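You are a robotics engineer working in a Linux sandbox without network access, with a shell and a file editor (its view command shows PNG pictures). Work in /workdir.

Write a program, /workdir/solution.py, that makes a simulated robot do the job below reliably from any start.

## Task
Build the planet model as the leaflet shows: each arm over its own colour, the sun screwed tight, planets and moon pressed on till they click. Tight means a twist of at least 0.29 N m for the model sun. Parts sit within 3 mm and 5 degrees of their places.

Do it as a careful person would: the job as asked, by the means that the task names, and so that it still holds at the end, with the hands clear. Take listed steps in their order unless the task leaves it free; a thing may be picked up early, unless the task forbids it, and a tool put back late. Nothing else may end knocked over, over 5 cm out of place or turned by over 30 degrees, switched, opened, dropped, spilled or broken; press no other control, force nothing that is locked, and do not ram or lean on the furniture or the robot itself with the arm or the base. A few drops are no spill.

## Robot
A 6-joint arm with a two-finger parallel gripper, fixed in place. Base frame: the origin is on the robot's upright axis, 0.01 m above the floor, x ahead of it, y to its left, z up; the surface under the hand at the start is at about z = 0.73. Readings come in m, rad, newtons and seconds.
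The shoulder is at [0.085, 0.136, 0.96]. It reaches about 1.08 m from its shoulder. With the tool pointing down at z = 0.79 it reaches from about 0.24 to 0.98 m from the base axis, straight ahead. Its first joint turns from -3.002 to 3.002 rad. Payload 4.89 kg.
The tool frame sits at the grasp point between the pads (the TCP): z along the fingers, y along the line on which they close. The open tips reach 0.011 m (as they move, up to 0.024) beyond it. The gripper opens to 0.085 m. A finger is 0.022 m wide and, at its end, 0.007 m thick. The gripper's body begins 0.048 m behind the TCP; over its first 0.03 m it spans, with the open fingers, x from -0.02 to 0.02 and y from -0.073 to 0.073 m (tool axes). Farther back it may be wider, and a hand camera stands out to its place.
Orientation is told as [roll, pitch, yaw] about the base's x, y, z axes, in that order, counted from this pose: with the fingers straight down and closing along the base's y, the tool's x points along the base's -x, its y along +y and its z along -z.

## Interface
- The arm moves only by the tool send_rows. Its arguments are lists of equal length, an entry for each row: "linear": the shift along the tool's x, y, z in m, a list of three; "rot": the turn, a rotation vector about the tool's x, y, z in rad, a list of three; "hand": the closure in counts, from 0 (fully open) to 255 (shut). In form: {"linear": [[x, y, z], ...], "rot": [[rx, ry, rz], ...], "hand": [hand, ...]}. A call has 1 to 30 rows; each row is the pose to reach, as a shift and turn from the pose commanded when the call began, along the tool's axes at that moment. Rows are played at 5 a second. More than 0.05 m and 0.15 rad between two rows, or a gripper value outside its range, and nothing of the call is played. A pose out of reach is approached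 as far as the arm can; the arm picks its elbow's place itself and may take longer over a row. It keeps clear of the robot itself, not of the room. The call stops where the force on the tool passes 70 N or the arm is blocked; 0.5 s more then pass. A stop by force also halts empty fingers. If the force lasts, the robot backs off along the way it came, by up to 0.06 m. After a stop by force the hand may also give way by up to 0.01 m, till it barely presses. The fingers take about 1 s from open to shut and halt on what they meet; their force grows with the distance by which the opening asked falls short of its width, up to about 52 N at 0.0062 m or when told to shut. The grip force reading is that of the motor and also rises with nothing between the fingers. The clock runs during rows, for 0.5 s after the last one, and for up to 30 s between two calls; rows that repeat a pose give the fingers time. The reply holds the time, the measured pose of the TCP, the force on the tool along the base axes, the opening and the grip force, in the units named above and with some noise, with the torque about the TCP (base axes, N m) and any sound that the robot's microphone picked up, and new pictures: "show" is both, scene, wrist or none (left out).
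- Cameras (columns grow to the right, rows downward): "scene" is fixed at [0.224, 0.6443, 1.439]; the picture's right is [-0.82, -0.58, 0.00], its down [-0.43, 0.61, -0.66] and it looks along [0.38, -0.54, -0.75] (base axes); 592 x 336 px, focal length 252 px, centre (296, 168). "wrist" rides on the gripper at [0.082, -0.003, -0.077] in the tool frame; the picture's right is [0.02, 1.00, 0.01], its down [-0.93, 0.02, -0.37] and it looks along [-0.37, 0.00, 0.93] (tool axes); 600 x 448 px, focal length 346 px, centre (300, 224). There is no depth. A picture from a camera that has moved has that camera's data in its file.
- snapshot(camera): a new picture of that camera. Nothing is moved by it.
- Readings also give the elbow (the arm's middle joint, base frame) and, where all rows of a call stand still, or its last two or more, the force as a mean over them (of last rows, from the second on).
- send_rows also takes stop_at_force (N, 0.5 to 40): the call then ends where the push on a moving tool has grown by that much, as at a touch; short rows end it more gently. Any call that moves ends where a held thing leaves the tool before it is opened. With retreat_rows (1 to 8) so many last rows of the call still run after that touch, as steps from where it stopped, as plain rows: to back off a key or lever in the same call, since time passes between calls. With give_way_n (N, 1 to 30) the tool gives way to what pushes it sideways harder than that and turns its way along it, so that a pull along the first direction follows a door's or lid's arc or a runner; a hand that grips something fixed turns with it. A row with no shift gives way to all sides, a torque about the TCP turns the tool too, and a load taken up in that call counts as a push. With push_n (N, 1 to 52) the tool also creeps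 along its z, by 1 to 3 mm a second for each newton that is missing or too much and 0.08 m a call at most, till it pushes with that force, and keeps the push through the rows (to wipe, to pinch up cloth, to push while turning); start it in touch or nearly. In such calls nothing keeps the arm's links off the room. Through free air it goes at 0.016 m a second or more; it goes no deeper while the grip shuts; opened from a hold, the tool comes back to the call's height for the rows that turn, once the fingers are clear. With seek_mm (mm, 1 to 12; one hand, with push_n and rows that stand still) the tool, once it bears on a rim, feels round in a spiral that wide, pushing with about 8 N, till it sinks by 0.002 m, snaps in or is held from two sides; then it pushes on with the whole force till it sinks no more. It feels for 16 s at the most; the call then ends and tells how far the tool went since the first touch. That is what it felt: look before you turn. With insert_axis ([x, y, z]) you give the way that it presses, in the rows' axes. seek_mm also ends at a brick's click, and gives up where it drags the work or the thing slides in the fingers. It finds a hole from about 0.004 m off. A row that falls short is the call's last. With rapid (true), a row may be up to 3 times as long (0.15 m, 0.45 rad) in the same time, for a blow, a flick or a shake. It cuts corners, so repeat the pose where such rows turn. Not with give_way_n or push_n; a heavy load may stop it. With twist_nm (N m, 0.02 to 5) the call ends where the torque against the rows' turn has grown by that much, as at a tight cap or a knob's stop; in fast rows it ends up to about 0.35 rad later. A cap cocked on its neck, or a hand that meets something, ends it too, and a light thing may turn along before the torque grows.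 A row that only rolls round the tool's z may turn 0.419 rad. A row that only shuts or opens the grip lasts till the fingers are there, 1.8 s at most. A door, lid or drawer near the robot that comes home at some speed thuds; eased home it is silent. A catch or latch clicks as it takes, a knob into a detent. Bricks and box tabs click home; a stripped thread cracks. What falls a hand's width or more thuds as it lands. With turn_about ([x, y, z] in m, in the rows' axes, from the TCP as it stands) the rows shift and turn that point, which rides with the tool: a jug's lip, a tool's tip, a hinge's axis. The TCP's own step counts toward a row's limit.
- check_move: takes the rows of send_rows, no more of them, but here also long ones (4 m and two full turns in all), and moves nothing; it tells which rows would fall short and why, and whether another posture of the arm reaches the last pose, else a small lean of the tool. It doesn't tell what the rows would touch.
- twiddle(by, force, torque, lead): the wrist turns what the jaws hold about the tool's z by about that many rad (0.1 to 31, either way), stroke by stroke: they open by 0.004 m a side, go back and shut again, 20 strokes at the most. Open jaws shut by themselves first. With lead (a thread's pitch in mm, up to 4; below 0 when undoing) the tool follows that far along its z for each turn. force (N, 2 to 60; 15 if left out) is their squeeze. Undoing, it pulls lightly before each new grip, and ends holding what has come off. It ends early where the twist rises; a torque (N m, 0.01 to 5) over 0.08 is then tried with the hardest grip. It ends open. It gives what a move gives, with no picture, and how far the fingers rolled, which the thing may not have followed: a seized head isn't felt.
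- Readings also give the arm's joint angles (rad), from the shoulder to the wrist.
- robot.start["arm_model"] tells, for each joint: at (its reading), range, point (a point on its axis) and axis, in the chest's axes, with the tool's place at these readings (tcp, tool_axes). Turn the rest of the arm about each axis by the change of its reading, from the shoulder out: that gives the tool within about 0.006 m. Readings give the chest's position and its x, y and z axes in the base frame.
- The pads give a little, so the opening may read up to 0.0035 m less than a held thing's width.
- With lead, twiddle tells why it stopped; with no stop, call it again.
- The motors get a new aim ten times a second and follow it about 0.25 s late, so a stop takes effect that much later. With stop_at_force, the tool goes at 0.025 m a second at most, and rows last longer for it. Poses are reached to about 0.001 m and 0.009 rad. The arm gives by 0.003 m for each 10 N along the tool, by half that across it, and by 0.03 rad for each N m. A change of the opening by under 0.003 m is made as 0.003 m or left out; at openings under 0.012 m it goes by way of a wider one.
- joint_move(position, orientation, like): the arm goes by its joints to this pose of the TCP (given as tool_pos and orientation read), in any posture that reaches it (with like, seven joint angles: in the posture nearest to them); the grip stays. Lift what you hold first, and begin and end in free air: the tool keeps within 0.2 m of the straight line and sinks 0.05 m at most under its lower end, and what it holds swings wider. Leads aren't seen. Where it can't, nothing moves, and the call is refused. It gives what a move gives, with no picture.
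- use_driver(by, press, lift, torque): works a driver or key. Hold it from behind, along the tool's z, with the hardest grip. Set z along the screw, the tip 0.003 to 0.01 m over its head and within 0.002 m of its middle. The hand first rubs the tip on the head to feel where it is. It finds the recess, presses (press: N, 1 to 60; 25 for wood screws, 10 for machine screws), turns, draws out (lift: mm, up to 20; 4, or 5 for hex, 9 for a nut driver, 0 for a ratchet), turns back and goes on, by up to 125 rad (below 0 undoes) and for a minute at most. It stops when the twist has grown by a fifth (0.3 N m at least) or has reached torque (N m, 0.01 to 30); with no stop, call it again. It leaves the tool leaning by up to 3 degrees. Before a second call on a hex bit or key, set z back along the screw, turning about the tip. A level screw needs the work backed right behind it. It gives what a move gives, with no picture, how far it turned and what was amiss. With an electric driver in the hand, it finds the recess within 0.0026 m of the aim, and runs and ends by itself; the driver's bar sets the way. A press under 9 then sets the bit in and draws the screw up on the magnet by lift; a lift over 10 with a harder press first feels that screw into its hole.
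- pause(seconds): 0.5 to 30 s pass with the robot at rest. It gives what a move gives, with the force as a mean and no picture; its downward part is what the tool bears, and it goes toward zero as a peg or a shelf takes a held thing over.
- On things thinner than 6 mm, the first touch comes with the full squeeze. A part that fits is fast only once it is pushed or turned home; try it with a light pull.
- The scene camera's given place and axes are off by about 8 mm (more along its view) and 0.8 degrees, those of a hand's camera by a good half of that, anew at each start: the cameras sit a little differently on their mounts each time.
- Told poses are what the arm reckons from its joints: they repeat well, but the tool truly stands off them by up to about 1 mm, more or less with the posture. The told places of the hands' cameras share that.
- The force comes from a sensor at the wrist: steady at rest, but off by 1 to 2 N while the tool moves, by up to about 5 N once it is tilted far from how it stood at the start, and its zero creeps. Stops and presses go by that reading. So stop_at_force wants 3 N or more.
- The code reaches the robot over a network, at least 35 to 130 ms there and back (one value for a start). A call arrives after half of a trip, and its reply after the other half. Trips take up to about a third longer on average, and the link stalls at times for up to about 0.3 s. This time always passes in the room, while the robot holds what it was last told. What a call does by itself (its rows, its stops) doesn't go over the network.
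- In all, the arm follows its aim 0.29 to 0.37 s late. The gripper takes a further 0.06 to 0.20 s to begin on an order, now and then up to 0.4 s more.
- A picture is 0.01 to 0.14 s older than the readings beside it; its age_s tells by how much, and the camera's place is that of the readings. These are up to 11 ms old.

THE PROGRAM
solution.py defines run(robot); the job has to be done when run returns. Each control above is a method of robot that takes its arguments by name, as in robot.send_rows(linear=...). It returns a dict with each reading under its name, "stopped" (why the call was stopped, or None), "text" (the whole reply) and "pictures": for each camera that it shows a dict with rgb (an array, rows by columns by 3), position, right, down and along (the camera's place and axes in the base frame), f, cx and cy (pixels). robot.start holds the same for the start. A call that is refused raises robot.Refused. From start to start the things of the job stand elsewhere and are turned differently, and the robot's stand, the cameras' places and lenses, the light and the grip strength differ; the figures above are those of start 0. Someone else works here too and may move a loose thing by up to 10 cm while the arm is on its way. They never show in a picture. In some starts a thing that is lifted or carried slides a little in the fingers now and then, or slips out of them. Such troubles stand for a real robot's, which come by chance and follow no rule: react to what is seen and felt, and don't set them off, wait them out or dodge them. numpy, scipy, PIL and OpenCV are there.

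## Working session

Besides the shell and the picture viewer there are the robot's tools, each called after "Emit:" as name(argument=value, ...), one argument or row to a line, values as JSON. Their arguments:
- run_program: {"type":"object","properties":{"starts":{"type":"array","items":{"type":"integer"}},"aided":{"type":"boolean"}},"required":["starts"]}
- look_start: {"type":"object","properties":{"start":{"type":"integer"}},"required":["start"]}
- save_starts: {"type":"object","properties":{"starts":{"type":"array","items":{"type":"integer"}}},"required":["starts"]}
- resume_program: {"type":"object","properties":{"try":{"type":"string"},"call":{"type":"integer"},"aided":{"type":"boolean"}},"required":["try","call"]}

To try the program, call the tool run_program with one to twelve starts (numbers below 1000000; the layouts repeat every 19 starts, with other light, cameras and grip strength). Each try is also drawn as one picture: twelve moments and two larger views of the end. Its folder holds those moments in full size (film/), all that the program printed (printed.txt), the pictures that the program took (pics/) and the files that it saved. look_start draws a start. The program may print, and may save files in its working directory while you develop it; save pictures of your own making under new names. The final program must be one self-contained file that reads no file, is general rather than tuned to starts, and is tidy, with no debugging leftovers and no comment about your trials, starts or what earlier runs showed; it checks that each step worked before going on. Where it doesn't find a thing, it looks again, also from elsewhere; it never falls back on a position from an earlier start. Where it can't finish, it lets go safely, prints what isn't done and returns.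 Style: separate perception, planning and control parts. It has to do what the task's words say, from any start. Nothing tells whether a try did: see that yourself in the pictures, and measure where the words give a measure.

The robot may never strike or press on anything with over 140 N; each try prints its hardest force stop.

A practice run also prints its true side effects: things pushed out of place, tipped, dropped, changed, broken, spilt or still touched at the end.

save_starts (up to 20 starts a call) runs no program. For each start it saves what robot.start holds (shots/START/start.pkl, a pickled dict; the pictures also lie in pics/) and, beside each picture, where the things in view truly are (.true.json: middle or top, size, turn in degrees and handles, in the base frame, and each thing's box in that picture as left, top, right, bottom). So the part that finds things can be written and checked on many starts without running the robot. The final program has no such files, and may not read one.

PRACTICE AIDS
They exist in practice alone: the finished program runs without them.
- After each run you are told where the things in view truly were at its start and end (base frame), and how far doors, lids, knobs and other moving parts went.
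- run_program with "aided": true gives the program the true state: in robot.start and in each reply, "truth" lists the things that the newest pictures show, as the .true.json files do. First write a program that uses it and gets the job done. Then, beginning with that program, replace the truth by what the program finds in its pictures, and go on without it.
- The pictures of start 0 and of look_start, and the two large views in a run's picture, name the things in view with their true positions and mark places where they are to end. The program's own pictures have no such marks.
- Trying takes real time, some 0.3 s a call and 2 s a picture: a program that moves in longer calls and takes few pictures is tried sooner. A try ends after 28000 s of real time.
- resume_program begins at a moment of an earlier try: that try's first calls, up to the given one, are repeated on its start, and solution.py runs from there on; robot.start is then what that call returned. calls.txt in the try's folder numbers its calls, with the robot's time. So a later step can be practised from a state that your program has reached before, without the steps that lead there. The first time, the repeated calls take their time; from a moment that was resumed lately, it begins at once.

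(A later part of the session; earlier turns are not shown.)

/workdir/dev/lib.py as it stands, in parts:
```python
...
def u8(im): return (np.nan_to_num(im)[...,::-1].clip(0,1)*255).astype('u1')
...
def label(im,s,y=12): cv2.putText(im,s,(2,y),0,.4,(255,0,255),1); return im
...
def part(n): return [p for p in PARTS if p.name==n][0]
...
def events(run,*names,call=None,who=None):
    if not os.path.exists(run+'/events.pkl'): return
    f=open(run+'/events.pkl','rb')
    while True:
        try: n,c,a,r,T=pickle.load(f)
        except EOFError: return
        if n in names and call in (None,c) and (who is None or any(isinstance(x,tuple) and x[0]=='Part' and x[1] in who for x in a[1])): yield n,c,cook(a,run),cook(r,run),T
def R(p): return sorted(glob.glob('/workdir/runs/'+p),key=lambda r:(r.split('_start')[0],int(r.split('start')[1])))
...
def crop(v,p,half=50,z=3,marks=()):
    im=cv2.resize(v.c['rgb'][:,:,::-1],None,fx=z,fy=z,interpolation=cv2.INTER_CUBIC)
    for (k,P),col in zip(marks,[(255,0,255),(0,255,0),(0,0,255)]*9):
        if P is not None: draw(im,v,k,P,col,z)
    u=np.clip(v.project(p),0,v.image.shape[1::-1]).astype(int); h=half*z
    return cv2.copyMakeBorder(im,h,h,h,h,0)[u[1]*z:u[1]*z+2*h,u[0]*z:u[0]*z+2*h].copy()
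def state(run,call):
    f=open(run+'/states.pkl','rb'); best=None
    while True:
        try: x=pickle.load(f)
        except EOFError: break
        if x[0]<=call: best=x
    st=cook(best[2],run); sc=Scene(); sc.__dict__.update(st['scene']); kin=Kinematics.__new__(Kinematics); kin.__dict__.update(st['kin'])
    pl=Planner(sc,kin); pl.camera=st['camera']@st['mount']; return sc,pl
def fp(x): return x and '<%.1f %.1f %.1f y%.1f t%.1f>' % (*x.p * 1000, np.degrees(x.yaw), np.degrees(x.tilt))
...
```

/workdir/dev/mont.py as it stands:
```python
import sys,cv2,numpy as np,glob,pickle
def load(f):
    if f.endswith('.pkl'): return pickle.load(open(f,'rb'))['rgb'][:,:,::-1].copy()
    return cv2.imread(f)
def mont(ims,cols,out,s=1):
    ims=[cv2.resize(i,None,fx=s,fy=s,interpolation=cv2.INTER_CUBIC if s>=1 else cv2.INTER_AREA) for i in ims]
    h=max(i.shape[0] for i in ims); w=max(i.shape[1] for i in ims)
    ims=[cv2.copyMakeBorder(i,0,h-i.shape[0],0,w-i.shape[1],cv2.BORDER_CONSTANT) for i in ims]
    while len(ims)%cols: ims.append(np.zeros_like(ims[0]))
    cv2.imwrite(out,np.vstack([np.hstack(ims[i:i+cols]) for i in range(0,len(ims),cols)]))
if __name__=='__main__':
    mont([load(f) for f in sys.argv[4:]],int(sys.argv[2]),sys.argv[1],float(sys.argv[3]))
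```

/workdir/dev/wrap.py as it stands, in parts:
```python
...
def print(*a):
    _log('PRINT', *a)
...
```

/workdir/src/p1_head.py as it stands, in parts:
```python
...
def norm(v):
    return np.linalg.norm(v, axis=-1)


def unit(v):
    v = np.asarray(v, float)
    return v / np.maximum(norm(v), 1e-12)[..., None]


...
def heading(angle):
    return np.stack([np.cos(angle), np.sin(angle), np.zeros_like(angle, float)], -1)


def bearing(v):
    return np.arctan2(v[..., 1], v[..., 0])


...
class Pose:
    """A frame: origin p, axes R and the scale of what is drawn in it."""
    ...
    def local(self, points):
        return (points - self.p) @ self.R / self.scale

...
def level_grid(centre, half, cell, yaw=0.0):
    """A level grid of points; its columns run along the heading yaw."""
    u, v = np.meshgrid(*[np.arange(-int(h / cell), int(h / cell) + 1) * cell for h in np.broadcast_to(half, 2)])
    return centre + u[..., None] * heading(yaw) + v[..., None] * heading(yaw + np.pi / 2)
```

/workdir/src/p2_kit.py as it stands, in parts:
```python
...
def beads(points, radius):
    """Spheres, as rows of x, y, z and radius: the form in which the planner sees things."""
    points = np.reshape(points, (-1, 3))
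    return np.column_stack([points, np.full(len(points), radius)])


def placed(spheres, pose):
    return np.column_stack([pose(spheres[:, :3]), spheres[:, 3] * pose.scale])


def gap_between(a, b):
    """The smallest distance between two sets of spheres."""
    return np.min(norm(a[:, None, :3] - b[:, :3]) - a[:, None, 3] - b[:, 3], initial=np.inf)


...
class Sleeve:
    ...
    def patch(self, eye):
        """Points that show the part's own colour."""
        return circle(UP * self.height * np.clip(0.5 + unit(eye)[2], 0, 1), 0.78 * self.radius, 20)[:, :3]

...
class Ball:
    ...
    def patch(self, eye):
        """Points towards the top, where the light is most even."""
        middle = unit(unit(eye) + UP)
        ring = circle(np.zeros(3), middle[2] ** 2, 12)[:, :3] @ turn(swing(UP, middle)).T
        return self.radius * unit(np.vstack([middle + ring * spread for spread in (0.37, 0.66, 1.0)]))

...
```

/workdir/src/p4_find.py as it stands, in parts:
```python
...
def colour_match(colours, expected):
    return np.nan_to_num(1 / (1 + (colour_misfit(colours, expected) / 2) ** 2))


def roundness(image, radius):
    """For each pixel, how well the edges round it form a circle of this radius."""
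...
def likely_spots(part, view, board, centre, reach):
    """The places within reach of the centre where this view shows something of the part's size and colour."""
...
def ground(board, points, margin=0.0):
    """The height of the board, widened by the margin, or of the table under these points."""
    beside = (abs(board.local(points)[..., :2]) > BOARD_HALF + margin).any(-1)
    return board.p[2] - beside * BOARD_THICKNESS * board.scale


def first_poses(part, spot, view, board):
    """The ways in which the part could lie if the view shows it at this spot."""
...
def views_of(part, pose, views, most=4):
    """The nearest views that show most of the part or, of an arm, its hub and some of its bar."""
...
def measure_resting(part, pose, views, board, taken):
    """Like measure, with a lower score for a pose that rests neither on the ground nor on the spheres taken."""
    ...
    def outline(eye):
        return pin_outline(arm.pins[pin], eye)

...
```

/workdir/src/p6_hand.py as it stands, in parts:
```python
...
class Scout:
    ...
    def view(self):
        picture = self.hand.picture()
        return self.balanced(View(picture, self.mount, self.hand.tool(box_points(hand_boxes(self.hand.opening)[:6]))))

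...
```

View /workdir/tmp/m.png

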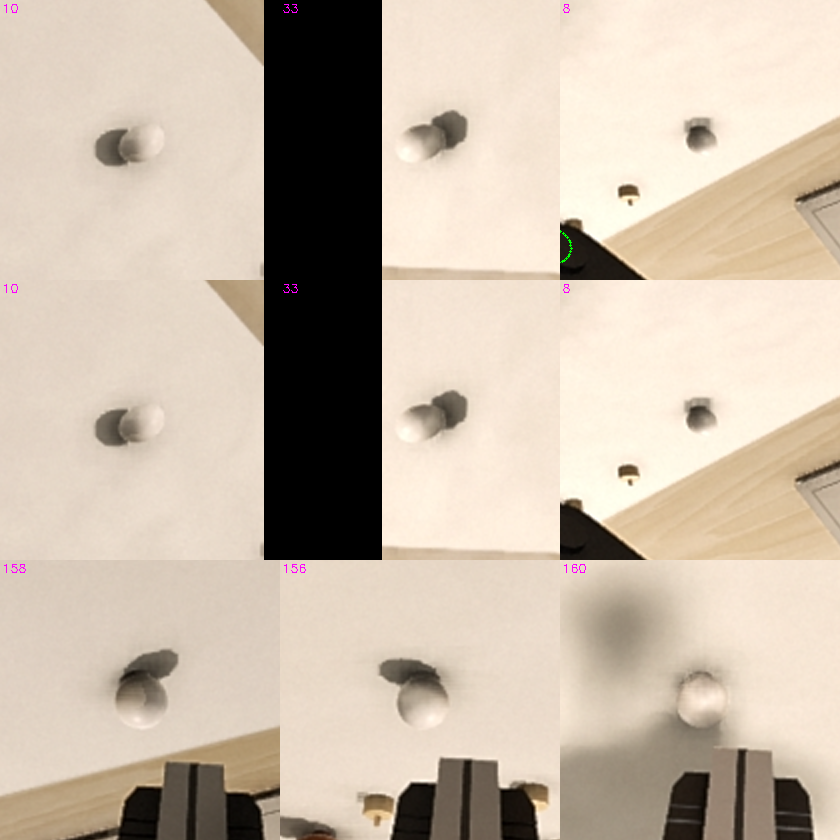

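```bash
cd /workdir/dev && cat > t_c90.py <<'E'
from lib import *
run=R('037_start90')[0]
M=part('moon'); ims=[]
for call in (55,160):
  for n,c,a,r,T in list(events(run,'locate',call=call))[:1]:
    V,b,taken,centre,reach=a[1:6]
    P=Pose([.5351,-.6317,.7580],scale=b.scale)
    spots = [spot for view in V for spot in likely_spots(M, view, b, view.camera.p if centre is None else centre, reach)]
    print(call,len(spots))
    for s,p,v in sorted(spots,key=lambda s:-s[0])[:24]:
        res=[measure_resting(M,q,V,b,taken) for q in first_poses(M,p,v,b)]
        print('  ',round(float(s),2),v.call,b.local(p)[:2],'d',round(norm(p-P.p),3),'gap',round(gap_between(beads(p,0),taken),3),[round(float(x[1]),2) for x in res])
        ims.append(label(crop(v,p,30,2),'%d %.2f'%(v.call,s)))
mont(ims,8,'/workdir/tmp/m.png')
sc,pl=state(run,160); print(fp(sc.leaflet), sc.leaflet and b.local(sc.leaflet.p))
E
python t_c90.py; sed -n 1,140p ../src/p5_plan.py
```

```text
55 1185
   0.58 37 [-0.0348  0.3495] d 0.287 gap 0.044 [0.3, 0.31, 0.09]
   0.51 49 [0.2769 0.0549] d 0.159 gap 0.009 [0.13, 0.03, 0.2]
   0.46 35 [-0.1053  0.368 ] d 0.345 gap 0.055 [0.12, 0.07, 0.02]
   0.43 25 [-0.1394  0.3446] d 0.353 gap 0.037 [0.13, 0.15, 0.04]
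   0.43 35 [-0.1059  0.3569] d 0.338 gap 0.047 [0.14, 0.09, 0.01]
   0.42 5 [ 0.4144 -0.1606] d 0.396 gap 0.152 [0.04, 0.03, 0.1]
   0.42 8 [ 0.163  -0.1656] d 0.281 gap 0.023 [0.06, 0.05, 0.02]
   0.42 47 [ 0.4156 -0.1495] d 0.389 gap 0.142 [0.05, 0.02, 0.04]
   0.41 49 [0.369  0.2822] d 0.294 gap 0.149 [0.08, 0.08, 0.02]
   0.41 47 [ 0.2286 -0.042 ] d 0.185 gap 0.027 [0.06, 0.02, 0.03]
   0.41 3 [-0.2832 -0.1628] d 0.495 gap 0.262 [0.08, 0.03, 0.07]
   0.41 10 [0.1243 0.1078] d 0.007 gap 0.09 [0.27, 0.04, 0.13]
   0.4 3 [ 0.4113 -0.1612] d 0.394 gap 0.151 [0.08, 0.03, 0.09]
   0.4 35 [-0.0891  0.3533] d 0.323 gap 0.045 [0.07, 0.07, 0.01]
   0.4 35 [-0.1941  0.3455] d 0.397 gap 0.035 [0.1, 0.13, 0.02]
   0.39 21 [-0.4207  0.0949] d 0.549 gap 0.245 [0.13, 0.04, 0.13]
   0.38 12 [ 0.1607 -0.0701] d 0.186 gap 0.015 [0.03, 0.03, 0.01]
   0.38 51 [0.575  0.3146] d 0.49 gap 0.275 [0.11, 0.11, 0.02]
   0.37 37 [-0.0036  0.2899] d 0.22 gap 0.0 [0.16, 0.16, 0.14]
   0.37 33 [-0.2891 -0.0569] d 0.45 gap 0.268 [0.1, 0.03, 0.1]
   0.37 31 [ 0.1021 -0.1816] d 0.296 gap -0.005 [0.03, 0.05, 0.15]
   0.37 19 [-0.4216 -0.0079] d 0.562 gap 0.323 [0.17, 0.04, 0.18]
   0.36 12 [ 0.0995 -0.179 ] d 0.293 gap -0.003 [0.03, 0.03, 0.15]
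   0.36 21 [-0.4201  0.1571] d 0.549 gap 0.208 [0.08, 0.02, 0.08]
160 66
   0.64 160 [0.1328 0.1482] d 0.035 gap 0.082 [0.06, 0.01, 0.06]
   0.58 160 [0.1322 0.1171] d 0.006 gap 0.08 [0.1, 0.07, 0.18]
   0.3 156 [0.1355 0.11  ] d 0.008 gap 0.078 [0.04, 0.01, 0.05]
   0.29 156 [0.0485 0.121 ] d 0.08 gap 0.121 [0.06, 0.01, 0.08]
   0.29 156 [ 0.1672 -0.0685] d 0.186 gap 0.014 [0.02, 0.0, 0.11]
   0.28 158 [0.127  0.1085] d 0.005 gap 0.087 [0.07, 0.01, 0.07]
   0.28 160 [0.2195 0.1261] d 0.092 gap -0.004 [0.12, 0.02, 0.12]
   0.27 158 [0.1026 0.0311] d 0.086 gap 0.058 [0.06, 0.01, 0.06]
   0.27 160 [0.1169 0.1268] d 0.018 gap 0.095 [0.03, 0.01, 0.03]
   0.26 156 [0.1964 0.002 ] d 0.13 gap 0.019 [0.01, 0.03, 0.0]
   0.25 160 [0.0969 0.149 ] d 0.048 gap 0.091 [0.02, 0.01, 0.03]
   0.25 160 [0.1395 0.0957] d 0.021 gap 0.078 [0.01, 0.01, 0.02]
   0.24 160 [ 0.2072 -0.0219] d 0.156 gap 0.01 [0.08, 0.02, 0.07]
   0.24 160 [0.2302 0.0301] d 0.131 gap 0.02 [0.03, 0.0, 0.03]
   0.24 158 [0.2033 0.1352] d 0.078 gap 0.012 [0.04, 0.0, 0.02]
   0.23 160 [0.0586 0.1651] d 0.087 gap 0.077 [0.03, 0.01, 0.03]
   0.23 156 [0.119  0.1181] d 0.01 gap 0.093 [0.06, 0.02, 0.03]
   0.23 160 [0.1644 0.1642] d 0.063 gap 0.06 [0.03, 0.01, 0.04]
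   0.23 158 [0.21 0.11] d 0.082 gap 0.012 [0.01, 0.01, 0.0]
   0.22 158 [0.2153 0.1343] d 0.09 gap 0.003 [0.02, 0.0, 0.0]
   0.22 160 [ 0.1677 -0.0475] d 0.165 gap 0.018 [0.04, 0.01, 0.0]
   0.21 160 [0.2606 0.0448] d 0.149 gap 0.012 [0.04, 0.01, 0.07]
   0.21 160 [0.1561 0.1279] d 0.032 gap 0.056 [0.03, 0.0, 0.01]
   0.21 160 [0.0786 0.1631] d 0.07 gap 0.078 [0.04, 0.01, 0.03]
<740.4 -657.2 741.2 y-143.7 t0.0> [-0.016   0.2618 -0.009 ]
# ======================================================================================================================
# Planning
# ======================================================================================================================

HOVER = 0.042
TRAVEL_ROOM, EDGE_ROOM = 0.015, 0.06
TRAVEL_LEVELS = np.array([0, 0.09, 0.12, 0.16, 0.2, 0.24, 0.3, 0.38])
TOPPLED = 1.0
NOTHING = beads([], 0)
POST_BETWEEN_FINGERS = 0.064
PAD_OFFSETS = np.array([0, -5.5, 5.5, -7.5, 7.5]) * MM  # a part's place across the pads; the outermost only to move it
BOX_MARGINS = np.array([0.6, 1, 3, 0.6, 1, 3, 4, 5, 5, 6, 6]) * MM

Posture = namedtuple("Posture", "spin spare body")
# The part's pose in the tool frame, the fingers' gap on it and before, and the side from which the hand comes.
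Grasp = namedtuple("Grasp", "held width opening side")
# Poses at which a part may be let go, each with a cost; what stands round them; whether they are on the model.
Target = namedtuple("Target", "goals obstacles final", defaults=[False])


def lean(axes):
    """The angle between the fingers and straight down."""
    return np.arccos(np.clip(-axes[2, 2], -1, 1))


def tip_reach(opening):
    """How far the finger tips stand beyond the TCP."""
    return np.interp(opening / MM, [0, 18, 25, 35, 52, 68, 85], [23.2, 23.6, 23.3, 22.3, 19.7, 16.4, 10.2]) * MM


def hand_boxes(opening):
    """The hand as boxes (lowest and highest corner) in the tool frame; the first six are the fingers."""
    w, t = opening / 2 / MM, tip_reach(opening) / MM
    finger = [[(-11, w, t - 18), (11, w + 8, t)], [(-14, w, t - 38), (14, w + 17, t - 18)],
              [(-20, w - 2, -78), (20, max(w + 31, 62), t - 38)]]
    mirrored = [[(a[0], -b[1], a[2]), (b[0], -a[1], b[2])] for a, b in finger]
    body = [[(-20, -40, -78), (20, 40, -48)], [(-45, -45, -240), (45, 45, -78)], [(-58, -17, -118), (-35, 17, -64)],
            [(62, -24, -110), (102, 24, -66)], [(35, -20, -130), (80, 20, -90)]]
    return np.array(finger + mirrored + body) * MM


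def box_points(boxes, count=2):
    """A grid of points through each box: its corners, unless more points to an edge are asked for."""
    shares = np.indices([count] * 3).reshape(3, -1).T / (count - 1)
    return boxes[:, :1] + shares * (boxes[:, 1:] - boxes[:, :1])


def backed_off(tool, by, side=UP):
    """The tool drawn along its pads toward this side."""
    return tool.shifted(by * unit(side - tool.R[:, 1] * (tool.R[:, 1] @ side)))


def hides(obstacles, eye, point, radius):
    """Whether something stands between the eye and a thing of this radius."""
    sight = np.linspace(point + unit(eye - point) * (radius + 0.012), eye, 25)
    return gap_between(beads(sight, 0.6 * radius), obstacles) < 0


def ranked(options, penalty):
    """Yields (cost, option) pairs by cost plus penalty(option), working out only the penalties that matter."""
    heap = [(cost, k, False, option) for k, (cost, option) in enumerate(options)]
    heapify(heap)
    while heap and heap[0][0] < np.inf:
        cost, k, complete, option = heappop(heap)
        if complete:
            yield cost, option
        else:
            heappush(heap, (cost + penalty(option), k, True, option))


def tightness(room, wanted):
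    """A cost that grows as the room falls short of what is wanted."""
    return np.inf if room < 0 else max(1 - room / wanted, 0)


def rest_attitudes(part, pose):
    """The attitudes in which one move can leave a loose part, the best first. Hubs fall upright from a slant."""
    back, tilts, slants = swing(pose.R[:, 2], UP), [0.0], []
    if isinstance(part, Ball) and pose.tilt > 0.2:
        tilts += [0.15, *np.arange(part.fallen_tilt, pose.tilt - 0.3, 0.25), pose.tilt]
    elif isinstance(part, Arm) and pose.tilt > TOPPLED:
        slants = [turn([roll, 0, 0]) for roll in (-0.9, 0.9)] + [turn([0, -rise, 0]) for rise in (0.7, 0.85, 0.99)]
        tilts = [pose.tilt]
    elif pose.tilt > TOPPLED:
        tilts = [0.3, 0.55, pose.tilt]
    most = 1.4 if type(part) is Ball else 2 * MAX_LEAN
    return slants + [turn(back - unit(back) * tilt) @ pose.R for tilt in tilts if pose.tilt - tilt < most]


def sameness(a, b):
    """A cost for leaving a part at the same tilt and in much the same place or heading as before."""
    return (abs(a.tilt - b.tilt) < 0.2) * (0.2 * (norm(a.p - b.p) < 0.05) + 0.8 * max(a.R[:, 0] @ b.R[:, 0], 0))


def overlap(a, b):
    """How much two tool poses put the fingers in the same place, from 0 to 1."""
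    return (norm(a.p - b.p) < 0.03) * abs(np.diag(a.R.T @ b.R)).min() ** 12


def settled(part, pose, board):
    """About where a part comes to rest that is let go on the board in this pose."""
    if isinstance(part, Ball) or pose.tilt > TOPPLED:
        return pose
    return Pose([*pose.p[:2], board.p[2]], turn(UP * pose.yaw), pose.scale)


class Kinematics:
    """The arm's geometry, read from the robot's own model."""

    def __init__(self, start):
        model = start["arm_model"]
        points, across, last = np.array(model["point"]), np.array(model["axis"][1]), np.array(model["axis"][6])
        wrist = points[6] + last * ((points[5] - points[6]) @ last)
        self.base = start["chest position"] + points[0]
        self.side, self.hand = (wrist - points[0]) @ across, norm(model["tcp"] - wrist)
        self.upper, self.fore, self.link = norm(np.cross(np.diff([*points[[1, 3, 4]], wrist], axis=0), across))

    def posture(self, tool):
        """The wrist's unwrapped yaw, the angle left to the nearest joint limit and the lower arm as spheres."""
        x, _, z = tool.R.T
        wrist = tool.p - self.hand * z - self.base
        distance = max(norm(wrist[:2]), self.side)
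        pan = bearing(wrist) - np.arcsin(self.side / distance)
        ahead, across, _ = turn(UP * pan).T
        slope = np.arctan2(z @ ahead, z[2]) - np.pi / 2
        link = ahead * np.sin(slope) + UP * np.cos(slope)
        end = wrist - self.link * link - self.side * across
        bend = np.arccos(np.clip((end @ end - self.upper ** 2 - self.fore ** 2) / (2 * self.upper * self.fore), -1, 1))
        roll = np.arctan2(-x @ np.cross(z, link), -x @ link)
        rise = np.arctan2(end[2], end @ ahead) - np.arctan2(np.sin(bend), self.fore / self.upper + np.cos(bend))
        forearm = end - np.outer([0, 0.08, 0.16], ahead * np.cos(rise) + UP * np.sin(rise))
        spare = min(3.0 - abs(roll), bend - 0.15, 2.65 - bend, (distance - self.side - 0.1) / self.side,
                    2 * np.arccos(abs(z @ across)) - 0.8)
        return Posture(pan - roll, spare, beads(self.base + [wrist, wrist - self.link * link, *forearm], 0.06))

    def within_reach(self, tool):
        """The pose, drawn toward the robot if it is too far away."""
        choices = [tool.shifted(-heading(bearing(tool.p)) * inward) for inward in np.arange(0, 0.2, 0.02)]
        return next((choice for choice in choices if self.posture(choice).spare > 0), tool)
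```

View /workdir/tmp/m.png

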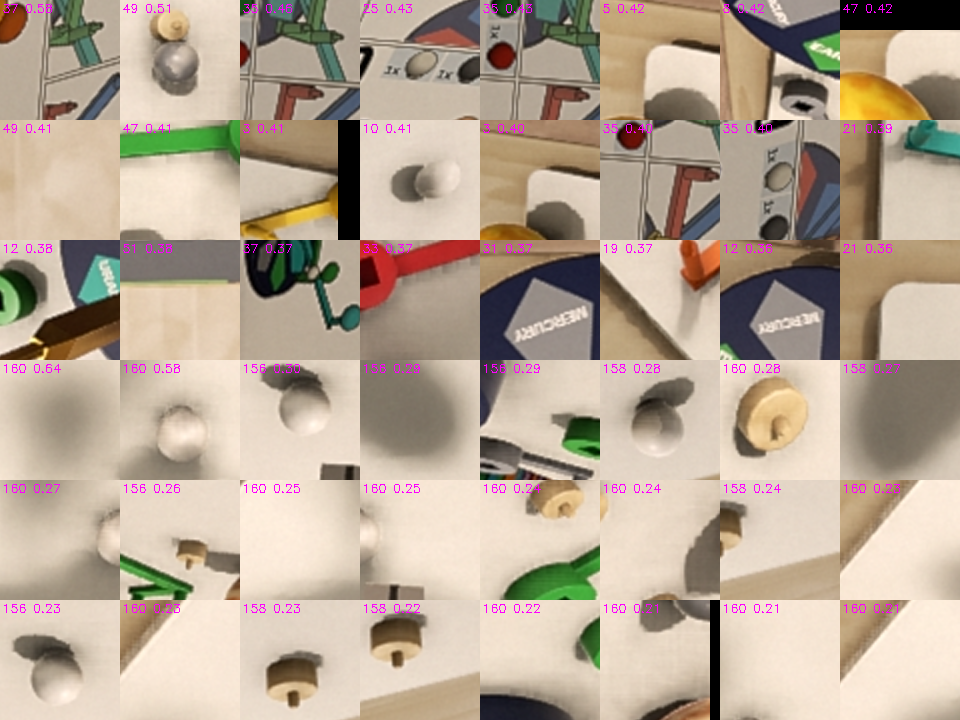

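```bash
cd /workdir && cat src/p3*.py; sed -n '/^class Ball/,/^PLANETS/p' src/p2*.py; grep -n "def level_grid" -A8 src/p1*.py
```

```text
# ======================================================================================================================
# Perception
# ======================================================================================================================

def edge_field(image):
    """Per pixel, the direction of the colour edge as a doubled angle's cosine and sine; near zero where it is faint."""
    dx, dy = (np.nan_to_num(cv2.Sobel(image, -1, *order, scale=1 / 8)) for order in ((1, 0), (0, 1)))
    xx, yy, xy = ((a * b) @ np.ones(3, "f4") for a, b in ((dx, dx), (dy, dy), (dx, dy)))
    return np.dstack([xx - yy, 2 * xy]) / (xx + yy + 0.013 ** 2)[..., None]


def sample(image, pixels):
    """The image's values at these pixels; NaN outside it."""
    rows = pixels.reshape(len(pixels), -1, 2).astype("f4")
    found = cv2.remap(image, rows, None, cv2.INTER_LINEAR, borderValue=(np.nan,) * 3)
    return found.reshape(pixels.shape[:-1] + image.shape[2:])


class View:
    """A picture and where it was taken from. The mount corrects the camera's told pose."""

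    def __init__(self, picture, mount=HERE, hidden=()):
        self.image = cv2.GaussianBlur(picture["rgb"].astype("f4") / 255, (0, 0), 0.6)
        self.f, self.middle = picture["f"], np.array([picture["cx"], picture["cy"]]) - 0.5
        u, _, vt = np.linalg.svd(np.array([picture["right"], picture["down"], picture["along"]]).T)
        self.told = Pose(picture["position"], u @ vt)
        self.camera = self.told @ mount
        for corners in hidden:
            cv2.fillConvexPoly(self.image, cv2.convexHull(self.project(corners).round().astype("i4")), (np.nan,) * 3)
        self.field = edge_field(self.image)
        self.white = np.ones(3, "f4")

    def project(self, points):
        d = self.camera.local(points)
        return self.middle + self.f * d[..., :2] / np.maximum(d[..., 2:], 0.01)

    def colours(self, points):
        """The colours seen at these points; NaN where they are out of the picture or behind the fingers."""
        return sample(self.image, self.project(points))

    def shows(self, outline, pose):
        """Which points of an outline are in sight."""
        return np.isfinite(self.colours(pose(outline[:, :3]))[:, 0])

    def trace(self, outline, pose):
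        """An outline's pixels and normals."""
        pixels = self.project(pose(outline[..., :3]))
        ahead = self.project(pose(outline[..., :3] + 1e-4 * outline[..., 3:]))
        return pixels, unit(ahead - pixels)[..., ::-1] * [1, -1]

    def support(self, outline, pose):
        """For each point of an outline: 1 where an edge runs along it, -1 where one runs across."""
        pixels, normals = self.trace(outline, pose)
        return np.nan_to_num(sample(self.field, pixels) * heading(2 * bearing(normals))[..., :2]).sum(-1)

    def edges(self, outline, pose, reach):
        """For each point of an outline, the strongest edge within reach pixels: its pixel, normal and strength."""
        pixels, normals = self.trace(outline, pose)
        steps = np.arange(-reach - 1, reach + 1.01, 0.5)
        profile = sample(self.image, pixels[:, None] + steps[:, None] * normals[:, None])
        slope = norm(profile[:, 2:] - profile[:, :-2])
        peaks = np.where((slope[:, 1:-1] >= slope[:, 2:]) & (slope[:, 1:-1] > slope[:, :-2]), slope[:, 1:-1], 0)
        best = peaks.argmax(1)
        a, b, c = (np.nan_to_num(slope[np.arange(len(best)), best + k]) for k in range(3))
        offset = steps[best + 2] + 0.25 * np.clip((a - c) / np.minimum(a - 2 * b + c, -1e-6), -1, 1)
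        return pixels + offset[:, None] * normals, normals, peaks.max(1)


def slack(xy=0.0, z=0.0, tilt=0.0, yaw=0.0, size=0.0):
    """How far a fit may be expected to change a pose, in the order of Pose.nudged."""
    return np.array([xy, xy, z, tilt, tilt, yaw, size])


def robust_step(misfit, x, spread, tolerance):
    """One Gauss-Newton step that ignores misfits well beyond the tolerance and keeps x within about its spread."""
    free = np.flatnonzero(spread)
    start = misfit(x)
    slopes = np.stack([(misfit(x + 1e-6 * e) - start) / 1e-6 for e in np.eye(len(x))[free]], 1)
    step = np.zeros(len(free))
    for width in tolerance * np.array([2, 1.5, 1, 1]):
        weighted = slopes.T / (1 + ((start + slopes @ step) / width) ** 2) ** 2
        step = -np.linalg.solve(weighted @ slopes + np.diag(spread[free] ** -2.0),
                                weighted @ start + x[free] / spread[free] ** 2)
    return x + step @ np.eye(len(x))[free]


def match_edges(view, outline, pose, reach):
    """Pairs an outline with the picture's edges; returns a function that gives their distances for any pose."""
    pixels, normals, strength = view.edges(outline, pose, reach)
    clear = strength > 0.025
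    points, pixels, normals = outline[clear, :3], pixels[clear], normals[clear]
    return lambda other: ((view.project(other(points)) - pixels) * normals).sum(1)


def fit(outline, pose, views, spread, reaches=(4, 2.5, 1.5)):
    """Moves the pose until outline(eye) lies on the pictures' edges. Returns it and the share of edges that agree."""
    x = np.zeros(7)
    for reach in reaches:
        now = pose.nudged(x)
        outlines = [outline(now.local(view.camera.p)) for view in views]
        matches = [match_edges(view, edges, now, reach) for view, edges in zip(views, outlines)]

        def misfit(y):
            trial = pose.nudged(y)
            return np.concatenate([match(trial) for match in matches])

        x = robust_step(misfit, x, spread, reach / 2)
    shown = sum(max(view.shows(edges, now).sum(), 0.3 * len(edges)) for view, edges in zip(views, outlines))
    return pose.nudged(x), np.exp(-(misfit(x) / 0.8) ** 2).sum() / shown


def spot_stand(view, centre, half, cell):
    """Searches a level area for the dark disc with its eight fields. Returns a score and a rough pose."""
    grid = level_grid(centre + UP * STAND_TOP, half, cell)
    light = view.colours(grid).max(-1)
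    n = int((STAND_RADIUS + 0.02) / cell)
    middle, best = 4 * n + 2, (0.0, None)
    for yaw, scale in product(np.arange(9) * np.pi / 36, np.linspace(0.88, 1.12, 5)):
        model = np.full((2 * middle, 2 * middle), 0.7, "f4")
        cv2.circle(model, (middle, middle), int(4 * scale * STAND_RADIUS / cell), 0.15, -1)
        for sector in SECTORS:
            corners = scale * (KITE @ (turn(UP * yaw) @ sector).T)[:, :2]
            cv2.fillConvexPoly(model, np.round(middle + 4 * corners / cell).astype("i4"), 0.6)
        model = cv2.resize(model, (2 * n + 1, 2 * n + 1), interpolation=cv2.INTER_AREA)
        match = cv2.matchTemplate(np.nan_to_num(light, nan=0.4), model, cv2.TM_CCOEFF_NORMED)
        _, score, _, (column, row) = cv2.minMaxLoc(match * np.isfinite(light[n:-n, n:-n]))
        if score > best[0]:
            best = score, Pose(grid[row + n, column + n] - UP * STAND_TOP, turn(UP * yaw), scale)
    return best


def sight_stand(view, guess):
    """The stand's pose as this one view shows it near the guess, or None."""
    score, rough = spot_stand(view, guess.p, 0.25, 0.002)
    if score < 0.3:
        return None
    rough = Pose(rough.p, guess.R @ turn(UP * wrap(8 * (rough.yaw - guess.yaw)) / 8), rough.scale)
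    pose, agreement = fit(lambda eye: KITE_EDGES, rough, [view], slack(0.01, 0, 0.03, 0.1, 0.05), (5, 4, 2.5, 1.5))
    return pose if agreement > 0.55 else None


def calibrate(views, sightings):
    """Fits the stand's pose and the wrist camera's mount together, from several sightings of the coloured fields."""
    spread = np.concatenate([slack(0.05, 0.05, 0, 0.2, 0.1), slack(0.015, 0.02, 0.03, 0.03)])
    matches = [match_edges(view, KITE_EDGES, pose, 1.5) for view, pose in zip(views, sightings)]
    guess = Pose(sightings[0].p, turn(UP * sightings[0].yaw), sightings[0].scale)

    def misfit(y):
        for view in views:
            view.camera = view.told @ Pose(y[7:10], turn(y[10:13]))
        return np.concatenate([match(guess.nudged(y[:7])) for match in matches])

    x = np.zeros(14)
    for tolerance in (30, 10, 3, 1, 0.7):
        x = robust_step(misfit, x, spread, tolerance)
    return guess.nudged(x[:7]), Pose(x[7:10], turn(x[10:13])), np.mean(abs(misfit(x)) < 0.8)


def white_among(view, points):
    """The colour of the lit board, on which many of these points lie; None if too few of them show."""
    colours = view.colours(points).reshape(-1, 3)
    colours = colours[np.isfinite(colours[:, 0])]
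    if len(colours) < 40:
        return None
    return np.median(colours[colours.min(1) >= np.percentile(colours.min(1), 60)], 0)


def find_board(views, stand):
    """The pose of the white board's top, from views that show the stand on it."""
    cell = 0.005
    grid = level_grid(stand.p, 0.7, cell)
    votes = np.zeros(grid.shape[:2], "f4")
    for view in views:
        white = white_among(view, stand(circle([0, 0, 0], STAND_RADIUS + 0.035, 90)[:, :3]))
        if white is not None:
            ratio = np.log((view.colours(grid) + 0.01) / (white + 0.01))
            tint = norm(ratio - ratio.mean(-1, keepdims=True))
            votes += np.nan_to_num(np.clip((0.11 - tint) / 0.05, -1, 1))
    votes, n, best = np.clip(votes, -1, 1), len(grid) // 2, (-np.inf, None)
    inner = tuple(int(2 * round(h * stand.scale / cell) + 1) for h in BOARD_HALF)
    for degrees in range(180):
        turned = cv2.warpAffine(votes, cv2.getRotationMatrix2D((n, n), degrees, 1), votes.shape)
        score = (2 * cv2.boxFilter(turned, -1, inner, normalize=False)
                 - cv2.boxFilter(turned, -1, (inner[0] + 12, inner[1] + 12), normalize=False))
        _, top, _, (column, row) = cv2.minMaxLoc(score[n - 30:n + 31, n - 24:n + 25])
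        if top > best[0]:
            axes = turn(UP * np.radians(degrees))
            best = top, Pose(stand.p + axes @ [column - 24, row - 30, 0] * cell, axes, stand.scale)
    return max((best[1], best[1].turned(UP * np.pi)), key=lambda board: board.R[:, 1] @ board.p)



class Ball:
    """A ball that stands on a neck round its hole. Its frame lies in its middle; the neck ends at z = -foot."""

    def __init__(self, name, colour, radius, foot, neck_radius=4.2, hole_radius=2.1, banded=False):
        self.name, self.colour, self.radius, self.banded = name, np.array(colour), radius * MM, banded
        self.foot, self.face, self.neck_radius, self.hole_radius = foot * MM, 0.0, neck_radius * MM, hole_radius * MM
        depths = np.array([8, 6, 4.5] if radius > 20 else [6, 4.5, 3]) * MM
        self.handles = [Handle(np.zeros(3), 2 * self.radius, depths, FROM_ABOVE)]
        self.body = beads(np.zeros(3), self.radius)
        rim = np.hypot(self.neck_radius, self.foot)
        self.fallen_tilt = np.arccos(self.foot / rim) + np.arccos(min((self.radius - 0.5 * MM) / rim, 0.95))

    def outline(self, eye):
        rim = circle(np.zeros(3), self.radius * (1 + 0.5 * self.radius ** 2 / (eye @ eye)), 36)
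        return (rim.reshape(-1, 3) @ turn(swing(UP, unit(eye))).T).reshape(-1, 6)

    def patch(self, eye):
        """Points towards the top, where the light is most even."""
        middle = unit(unit(eye) + UP)
        ring = circle(np.zeros(3), middle[2] ** 2, 12)[:, :3] @ turn(swing(UP, middle)).T
        return self.radius * unit(np.vstack([middle + ring * spread for spread in (0.37, 0.66, 1.0)]))

    def features(self, eye):
        return [(self.outline(eye), self.patch(eye))]


class RingedBall(Ball):
    """Saturn, which is seen and held by its ring. Its frame lies in the middle of the ring."""

    def __init__(self, globe, colour, radius, foot):
        super().__init__(globe.name, colour, radius, foot)
        self.globe = globe
        self.handles = [self.handles[0]._replace(axes=FROM_ANYWHERE)]
        self.body = np.vstack([beads(UP * (self.globe.foot - self.foot), self.globe.radius),
                               beads(circle(np.zeros(3), self.radius - 2 * MM, 24)[:, :3], 2 * MM)])

    def outline(self, eye):
        rim = circle(np.zeros(3), self.radius, 48)
        rim[:, 2] = -1.3 * MM * np.sign(eye[2] * (rim[:, :2] @ eye[:2] - self.radius ** 2))
        return rim

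    def patch(self, eye):
        return circle(np.zeros(3), 0.82 * self.radius, 24)[:, :3]


# The leaflet's order: the arms from the bottom up, the sleeve, the sun, the large planets, then the small ones.
ARMS = [Arm("blue arm", (0.24, 0.47, 0.92), 45, (184.9, 0)),
        Arm("teal arm", (0.28, 0.82, 0.83), 45, (165.4, 0)),
        Arm("brown arm", (0.58, 0.39, 0.26), 0, (143.9, 0)),
        Arm("orange arm", (1.00, 0.58, 0.23), 0, (120.6, 0)),
        Arm("red arm", (0.87, 0.23, 0.21), 0, (99.2, 0)),
        Arm("green arm", (0.31, 0.74, 0.33), 0, (81.7, 0), (81.7, -33.4)),
        Arm("yellow arm", (0.99, 0.89, 0.28), 45, (64.3, 0)),
        Arm("grey arm", (0.61, 0.61, 0.63), 45, (48.9, 0))]
SQUARE_ARM = ARMS[2]  # its hole lies square to its bar, so its field faces a side of the post
SLEEVE = Sleeve("sleeve", (0.59, 0.43, 0.12), 11.5 * MM, 17.5 * MM)
SUN = Ball("sun", (1.01, 0.85, 0.24), 23.2, 21.7, neck_radius=11.6, hole_radius=3.65)
# Each planet with the number of its arm and of its pin on that arm.
PLANETS = {Ball("Jupiter", (0.92, 0.64, 0.39), 18.1, 19.7, banded=True): (3, 0),
119:def level_grid(centre, half, cell, yaw=0.0):
120-    """A level grid of points; its columns run along the heading yaw."""
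121-    u, v = np.meshgrid(*[np.arange(-int(h / cell), int(h / cell) + 1) * cell for h in np.broadcast_to(half, 2)])
122-    return centre + u[..., None] * heading(yaw) + v[..., None] * heading(yaw + np.pi / 2)
123-
124-
```

```bash
cd /workdir/dev && grep -n '"moon"' ../src/p2*.py; cat > t_c90.py <<'E'
from lib import *
run=R('037_start90')[0]
M=part('moon'); ims=[]
for call in (160,):
  for n,c,a,r,T in list(events(run,'locate',call=call))[:1]:
    V,b,taken,centre,reach=a[1:6]
    P=Pose([.5351,-.6317,.7580],scale=b.scale); print(b.scale,M.radius,M.foot)
    for view in V:
        middle = np.array([*P.p[:2], b.p[2] + (M.foot + M.face) * b.scale])
        grid = level_grid(middle, .03, M.radius * b.scale / 6)
        ray = unit(middle - view.camera.p); away = heading(bearing(ray))
        grid += ((grid - middle) @ away)[..., None] * away * (1 / abs(ray[2]) - 1)
        image = view.colours(grid) / view.white
        distance = norm(level_grid(np.zeros(3), 6, 1)); patch=distance<4.5
        colours = cv2.filter2D(np.nan_to_num(image), -1, patch / patch.sum()).clip(0)
        rd=roundness(image,6); cm=colour_match(colours,M.colour); n=len(grid)//2
        print(view.call,rd[n,n],cm[n,n],colours[n,n],M.colour)
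        for x in (image*.7,np.dstack([rd]*3),np.dstack([cm]*3)):
            ims.append(cv2.resize(u8(x),(280,280),interpolation=cv2.INTER_NEAREST))
mont(ims,3,'/workdir/tmp/m.png')
E
python t_c90.py
```

```text
190:           Ball("moon", (0.89, 0.89, 0.88), 7.7, 8.1): (5, 1),
0.998879385909337 0.0077 0.0081
156 0.24051648 0.954318725397585 [0.8043 0.7943 0.7745] [0.89 0.89 0.88]
158 0.27072048 0.8054915923597638 [0.7152 0.6942 0.6636] [0.89 0.89 0.88]
160 0.18390563 0.984873964082652 [0.919  0.9041 0.8869] [0.89 0.89 0.88]
```

View /workdir/tmp/m.png

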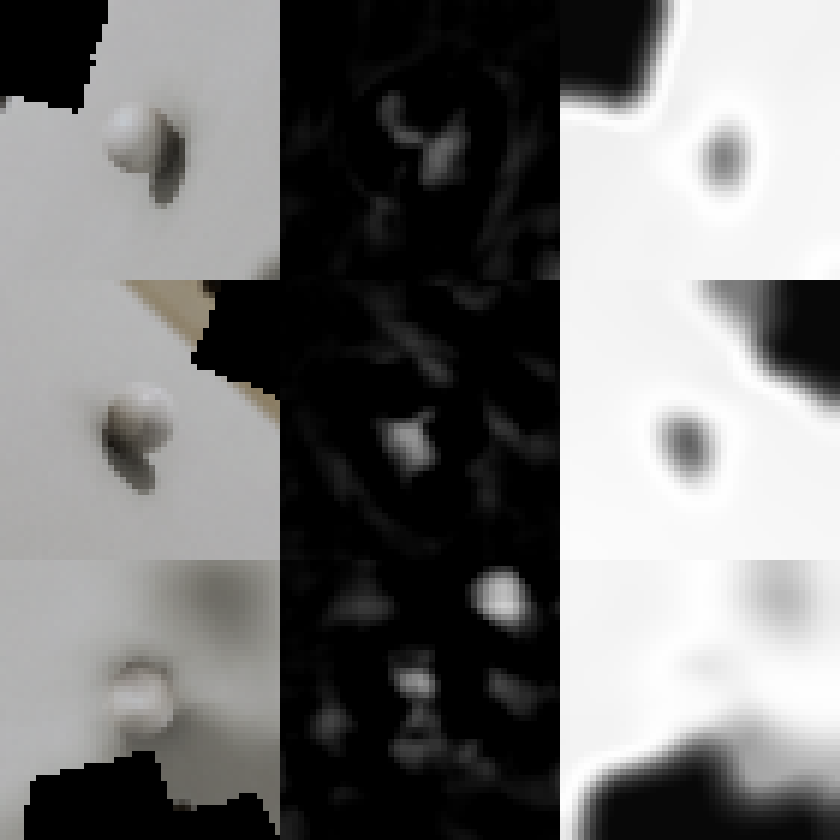

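```bash
cd /workdir/dev && cat > t_moon.py <<'E'
from lib import *
import re
M=part('moon')
def place(ball, spot, views, board):
    places = level_grid(spot, ball.radius, ball.radius / 9).reshape(-1, 3)
    places[:, 2] = ground(board, places) + ball.radius * board.scale
    pose = Pose(spot, scale=board.scale)
    shifts = pose.local(places)[:, None] @ np.eye(3, 6)
    W=views_of(ball, pose, views)
    support = sum((view.support(ball.outline(pose.local(view.camera.p)) + shifts, pose).mean(-1) for view in W), np.zeros(len(places)))
    return support.max()/(len(W)+.5), Pose(places[support.argmax()], scale=board.scale)
for run in R(sys.argv[1]):
    m=[re.findall(r'-> <(\S+) (\S+) (\S+)',l) for l in open(run+'/log.txt') if 'inspect ( moon) ->' in l]
    if not m: continue
    tp=np.array(m[0][0],float)/1000
    ev=next(events(run,'locate'),None)
    if not ev: continue
    n,c,a,r,T=ev
    V,b,taken,centre,reach=a[1:6]
    others=np.vstack([taken]+[placed(k.body,p) for k,p in r.items() if k is not M])
    t0=time.time()
    spots = [spot for view in V for spot in likely_spots(M, view, b, view.camera.p if centre is None else centre, reach)]
    t1=time.time()
    spots=[s for s in sorted(spots,key=lambda s:-s[0])[:120] if gap_between(beads(s[1],0),taken)>0][:80]
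    res=[place(M,p,V,b) for s,p,v in spots]
    t2=time.time()
    d=[norm(p.p[:2]-tp[:2]) for _,p in res]
    first=next((i for i,x in enumerate(d) if x<.002),None)
    order=np.argsort([-s for s,_ in res]); rank=next((i for i,k in enumerate(order) if d[k]<.002),None)
    free=[k for k in order if gap_between(placed(M.body,res[k][1]),others)>-.005]
    rank2=next((i for i,k in enumerate(free) if d[k]<.002),None)
    sc=[(measure_resting(M,res[k][1],V,b,taken)[1],d[k]) for k in free[:10]]
    print(os.path.basename(run),'old err %.0f'%(norm(r[M].p[:2]-tp[:2])*1000 if M in r else -1),'spot rank',first,'new rank',rank,rank2,'true %.2f false %.2f'%(max([s for s,x in sc if x<.003],default=0),max([s for s,x in sc if x>.003],default=0)),'sup true %.2f false %.2f'%(max([res[k][0] for k in free if d[k]<.003],default=0),max([res[k][0] for k in free if d[k]>.003],default=0)),'t %.1f %.1f'%(t1-t0,t2-t1),flush=True)
E
(timeout 550 python t_moon.py '03[67]*' > ../tmp/a.txt &  timeout 550 python t_moon.py '03[35]*' > ../tmp/b.txt; wait); cat ../tmp/b.txt ../tmp/a.txt
```

```text
033_start56 old err 0 spot rank 0 new rank 0 0 true 0.56 false 0.19 sup true 0.58 false 0.27 t 2.1 0.9
033_start57 old err 0 spot rank 0 new rank 0 0 true 0.58 false 0.19 sup true 0.58 false 0.31 t 1.9 0.9
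033_start58 old err 0 spot rank 1 new rank 10 0 true 0.34 false 0.19 sup true 0.47 false 0.37 t 2.9 0.9
033_start59 old err 0 spot rank 0 new rank 0 0 true 0.53 false 0.23 sup true 0.57 false 0.36 t 2.8 0.9
033_start60 old err 2 spot rank 0 new rank 0 0 true 0.37 false 0.19 sup true 0.54 false 0.37 t 2.1 0.9
033_start61 old err 0 spot rank 1 new rank 7 0 true 0.30 false 0.27 sup true 0.43 false 0.38 t 2.0 1.0
033_start62 old err 0 spot rank 0 new rank 0 0 true 0.41 false 0.16 sup true 0.57 false 0.26 t 1.9 0.8
033_start63 old err 164 spot rank None new rank None None true 0.00 false 0.24 sup true 0.00 false 0.39 t 1.8 0.9
033_start64 old err 0 spot rank 0 new rank 0 0 true 0.50 false 0.22 sup true 0.57 false 0.35 t 2.6 1.0
033_start65 old err -1 spot rank 1 new rank 7 0 true 0.27 false 0.15 sup true 0.31 false 0.25 t 1.9 0.9
033_start66 old err 0 spot rank 0 new rank 0 0 true 0.62 false 0.21 sup true 0.65 false 0.32 t 1.9 0.9
035_start68 old err 1 spot rank 0 new rank 2 0 true 0.41 false 0.20 sup true 0.47 false 0.32 t 1.9 0.9
035_start69 old err 247 spot rank None new rank None None true 0.00 false 0.28 sup true 0.00 false 0.47 t 1.9 0.9
035_start70 old err 2 spot rank 6 new rank 7 0 true 0.33 false 0.14 sup true 0.43 false 0.28 t 2.1 1.0
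035_start71 old err 0 spot rank 0 new rank 1 0 true 0.38 false 0.27 sup true 0.46 false 0.37 t 1.8 0.8
035_start72 old err 1 spot rank 1 new rank 9 0 true 0.34 false 0.22 sup true 0.42 false 0.36 t 2.0 1.0
035_start73 old err -1 spot rank 17 new rank 15 9 true 0.31 false 0.22 sup true 0.29 false 0.40 t 1.8 0.9
035_start74 old err 1 spot rank 0 new rank 0 0 true 0.66 false 0.20 sup true 0.69 false 0.46 t 1.9 0.8
035_start75 old err 1 spot rank 0 new rank 0 0 true 0.56 false 0.26 sup true 0.57 false 0.35 t 2.0 1.0
035_start76 old err 2 spot rank 2 new rank 7 0 true 0.48 false 0.22 sup true 0.43 false 0.36 t 2.0 1.0
035_start77 old err 0 spot rank 2 new rank 7 0 true 0.34 false 0.14 sup true 0.42 false 0.35 t 2.6 0.9
035_start78 old err 0 spot rank 0 new rank 0 0 true 0.58 false 0.12 sup true 0.60 false 0.27 t 2.6 0.9
035_start79 old err 0 spot rank 0 new rank 5 0 true 0.42 false 0.42 sup true 0.42 false 0.39 t 2.0 1.0
036_start69 old err 242 spot rank None new rank None None true 0.00 false 0.28 sup true 0.00 false 0.47 t 2.3 1.0
036_start75 old err 0 spot rank 0 new rank 0 0 true 0.58 false 0.23 sup true 0.61 false 0.36 t 1.8 0.9
036_start80 old err 2 spot rank 2 new rank 3 0 true 0.41 false 0.21 sup true 0.44 false 0.31 t 2.1 0.8
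036_start81 old err 0 spot rank 0 new rank 0 0 true 0.57 false 0.17 sup true 0.65 false 0.29 t 2.3 1.0
036_start82 old err 0 spot rank 1 new rank 0 0 true 0.44 false 0.23 sup true 0.46 false 0.30 t 2.0 1.0
036_start83 old err 0 spot rank 0 new rank 2 0 true 0.49 false 0.20 sup true 0.50 false 0.37 t 2.8 0.9
036_start84 old err 0 spot rank 0 new rank 1 0 true 0.39 false 0.17 sup true 0.44 false 0.29 t 2.0 0.9
036_start85 old err 1 spot rank 0 new rank 0 0 true 0.48 false 0.21 sup true 0.56 false 0.48 t 2.0 0.9
036_start86 old err 1 spot rank 0 new rank 0 0 true 0.55 false 0.28 sup true 0.60 false 0.41 t 2.2 1.0
036_start87 old err 52 spot rank None new rank None None true 0.00 false 0.45 sup true 0.00 false 0.48 t 1.8 1.0
036_start88 old err 0 spot rank 1 new rank 0 0 true 0.48 false 0.27 sup true 0.57 false 0.34 t 1.9 0.9
036_start89 old err 1 spot rank 0 new rank 8 6 true 0.38 false 0.28 sup true 0.45 false 0.62 t 2.3 0.9
037_start89 old err 142 spot rank 11 new rank 4 3 true 0.48 false 0.28 sup true 0.56 false 0.57 t 3.7 1.0
037_start90 old err 292 spot rank None new rank None None true 0.00 false 0.31 sup true 0.00 false 0.49 t 1.9 0.8
037_start91 old err 1 spot rank 1 new rank 0 0 true 0.44 false 0.17 sup true 0.49 false 0.35 t 1.9 0.9
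037_start92 old err 0 spot rank 0 new rank 2 0 true 0.48 false 0.20 sup true 0.49 false 0.41 t 2.0 1.0
037_start93 old err 0 spot rank 0 new rank 0 0 true 0.61 false 0.10 sup true 0.78 false 0.39 t 1.8 1.0
037_start94 old err 0 spot rank 0 new rank 0 0 true 0.62 false 0.15 sup true 0.57 false 0.29 t 1.8 0.9
037_start95 old err 0 spot rank 0 new rank 0 0 true 0.55 false 0.19 sup true 0.59 false 0.28 t 2.0 0.9
037_start96 old err 1 spot rank 0 new rank 6 0 true 0.43 false 0.42 sup true 0.49 false 0.42 t 3.1 0.8
037_start97 old err 0 spot rank 0 new rank 0 0 true 0.59 false 0.15 sup true 0.61 false 0.26 t 2.6 1.0
037_start98 old err 0 spot rank 0 new rank 4 0 true 0.44 false 0.20 sup true 0.48 false 0.39 t 2.0 1.0
037_start99 old err 0 spot rank 1 new rank 5 0 true 0.41 false 0.15 sup true 0.45 false 0.35 t 1.9 0.9
037_start100 old err 0 spot rank 0 new rank 0 0 true 0.43 false 0.17 sup true 0.61 false 0.25 t 2.0 1.0
```

```bash
cd /workdir/dev && cat > t_moon2.py <<'E'
from lib import *
import re
M=part('moon'); ims=[]
def sharp(view):
    im=view.image; 
    fine=im-cv2.GaussianBlur(im,(0,0),1.6)
    dx, dy = (np.nan_to_num(cv2.Sobel(fine, -1, *order, scale=1 / 8)) for order in ((1, 0), (0, 1)))
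    gx, gy = (np.nan_to_num(cv2.Sobel(im, -1, *order, scale=1 / 8)) for order in ((1, 0), (0, 1)))
    keen=np.clip(((dx*gx+dy*gy).sum(-1))/((gx*gx+gy*gy).sum(-1)+1e-5)*2.5,0,1)
    return (view.field*keen[...,None]).astype('f4')
for name,call in (('037_start90',55),('037_start90',160),('033_start63',None),('035_start69',None),('035_start73',None),('033_start65',None)):
    run=R(name)[0]
    m=[re.findall(r'-> <(\S+) (\S+) (\S+)',l) for l in open(run+'/log.txt') if 'inspect ( moon) ->' in l]
    tp=np.array(m[0][0],float)/1000
    n,c,a,r,T=next(events(run,'locate',call=call))
    V,b,taken,centre,reach=a[1:6]
    pose=Pose(tp,scale=b.scale); W=views_of(M,pose,V)
    print(name,b.local(tp),len(W),measure_resting(M,pose,V,b,taken)[1], M in r and b.local(r[M].p))
    places = level_grid(tp, .03, .0007)
    shifts = pose.local(places.reshape(-1,3))[:, None] @ np.eye(3, 6)
    for v in (W+W+W)[:3]: ims.append(crop(v,tp,33,3))
    for mode in (0,1):
        if mode:
            for v in W: v.field=sharp(v)
        S=sum(view.support(M.outline(pose.local(view.camera.p)) + shifts, pose).mean(-1) for view in W).reshape(places.shape[:2])/len(W)
        print('  ',S.max(),S[len(S)//2-2:len(S)//2+3,len(S)//2-2:len(S)//2+3].max())
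        ims.append(cv2.resize(u8(np.dstack([S/S.max()]*3)),(198,198),interpolation=cv2.INTER_NEAREST))
mont(ims,5,'/workdir/tmp/m.png')
E
python t_moon2.py
```

```text
037_start90 [0.1282 0.1131 0.0079] 3 0.3733905665414348 [-0.0381  0.3531 -0.002 ]
   0.5802274115601945 0.45954514511196204
   0.3701998486894484 0.3701998486894484
037_start90 [0.1282 0.1131 0.0079] 3 0.32059820283140084 False
   0.41278266291855187 0.41278266291855187
   0.3787150675462992 0.3787150675462992
033_start63 [0.2209 0.1596 0.0084] 0 0.0 [ 0.1157  0.2834 -0.0013]Traceback (most recent call last):
  File "/workdir/dev/t_moon2.py", line 25, in <module>
    S=sum(view.support(M.outline(pose.local(view.camera.p)) + shifts, pose).mean(-1) for view in W).reshape(places.shape[:2])/len(W)
      ^^^^^^^^^^^^^^^^^^^^^^^^^^^^^^^^^^^^^^^^^^^^^^^^^^^^^^^^^^^^^^^^^^^^^^^^^^^^^^^^^^^^^^^^^^^^^^^^^^^^^
AttributeError: 'int' object has no attribute 'reshape'
```

View /workdir/tmp/m.png

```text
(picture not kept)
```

```bash
cd /workdir/dev && sed -i 's/^    places = level_grid(tp, .03, .0007)/    if not W: continue\n&/' t_moon2.py && python t_moon2.py
```

```text
037_start90 [0.1282 0.1131 0.0079] 3 0.3733905665414348 [-0.0381  0.3531 -0.002 ]
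   0.5802274115601945 0.45954514511196204
   0.3701998486894484 0.3701998486894484
037_start90 [0.1282 0.1131 0.0079] 3 0.32059820283140084 False
   0.41278266291855187 0.41278266291855187
   0.3787150675462992 0.3787150675462992
033_start63 [0.2209 0.1596 0.0084] 0 0.0 [ 0.1157  0.2834 -0.0013]
035_start69 [0.1551 0.1393 0.0085] 4 0.24112643135098283 [ 0.0629  0.3723 -0.0008]
   0.5335994156236649 0.29286787307124884
   0.35277972664686374 0.31447672260652204
035_start73 [0.181  0.1304 0.0079] 4 0.30869863272183845 False
   0.41182518978509963 0.3661102845493284
   0.3473887769915664 0.3473887769915664
033_start65 [0.1108 0.1339 0.0074] 4 0.2718171336451594 False
   0.3476325251330765 0.3476325251330765
   0.3541048547932416 0.3541048547932416
```

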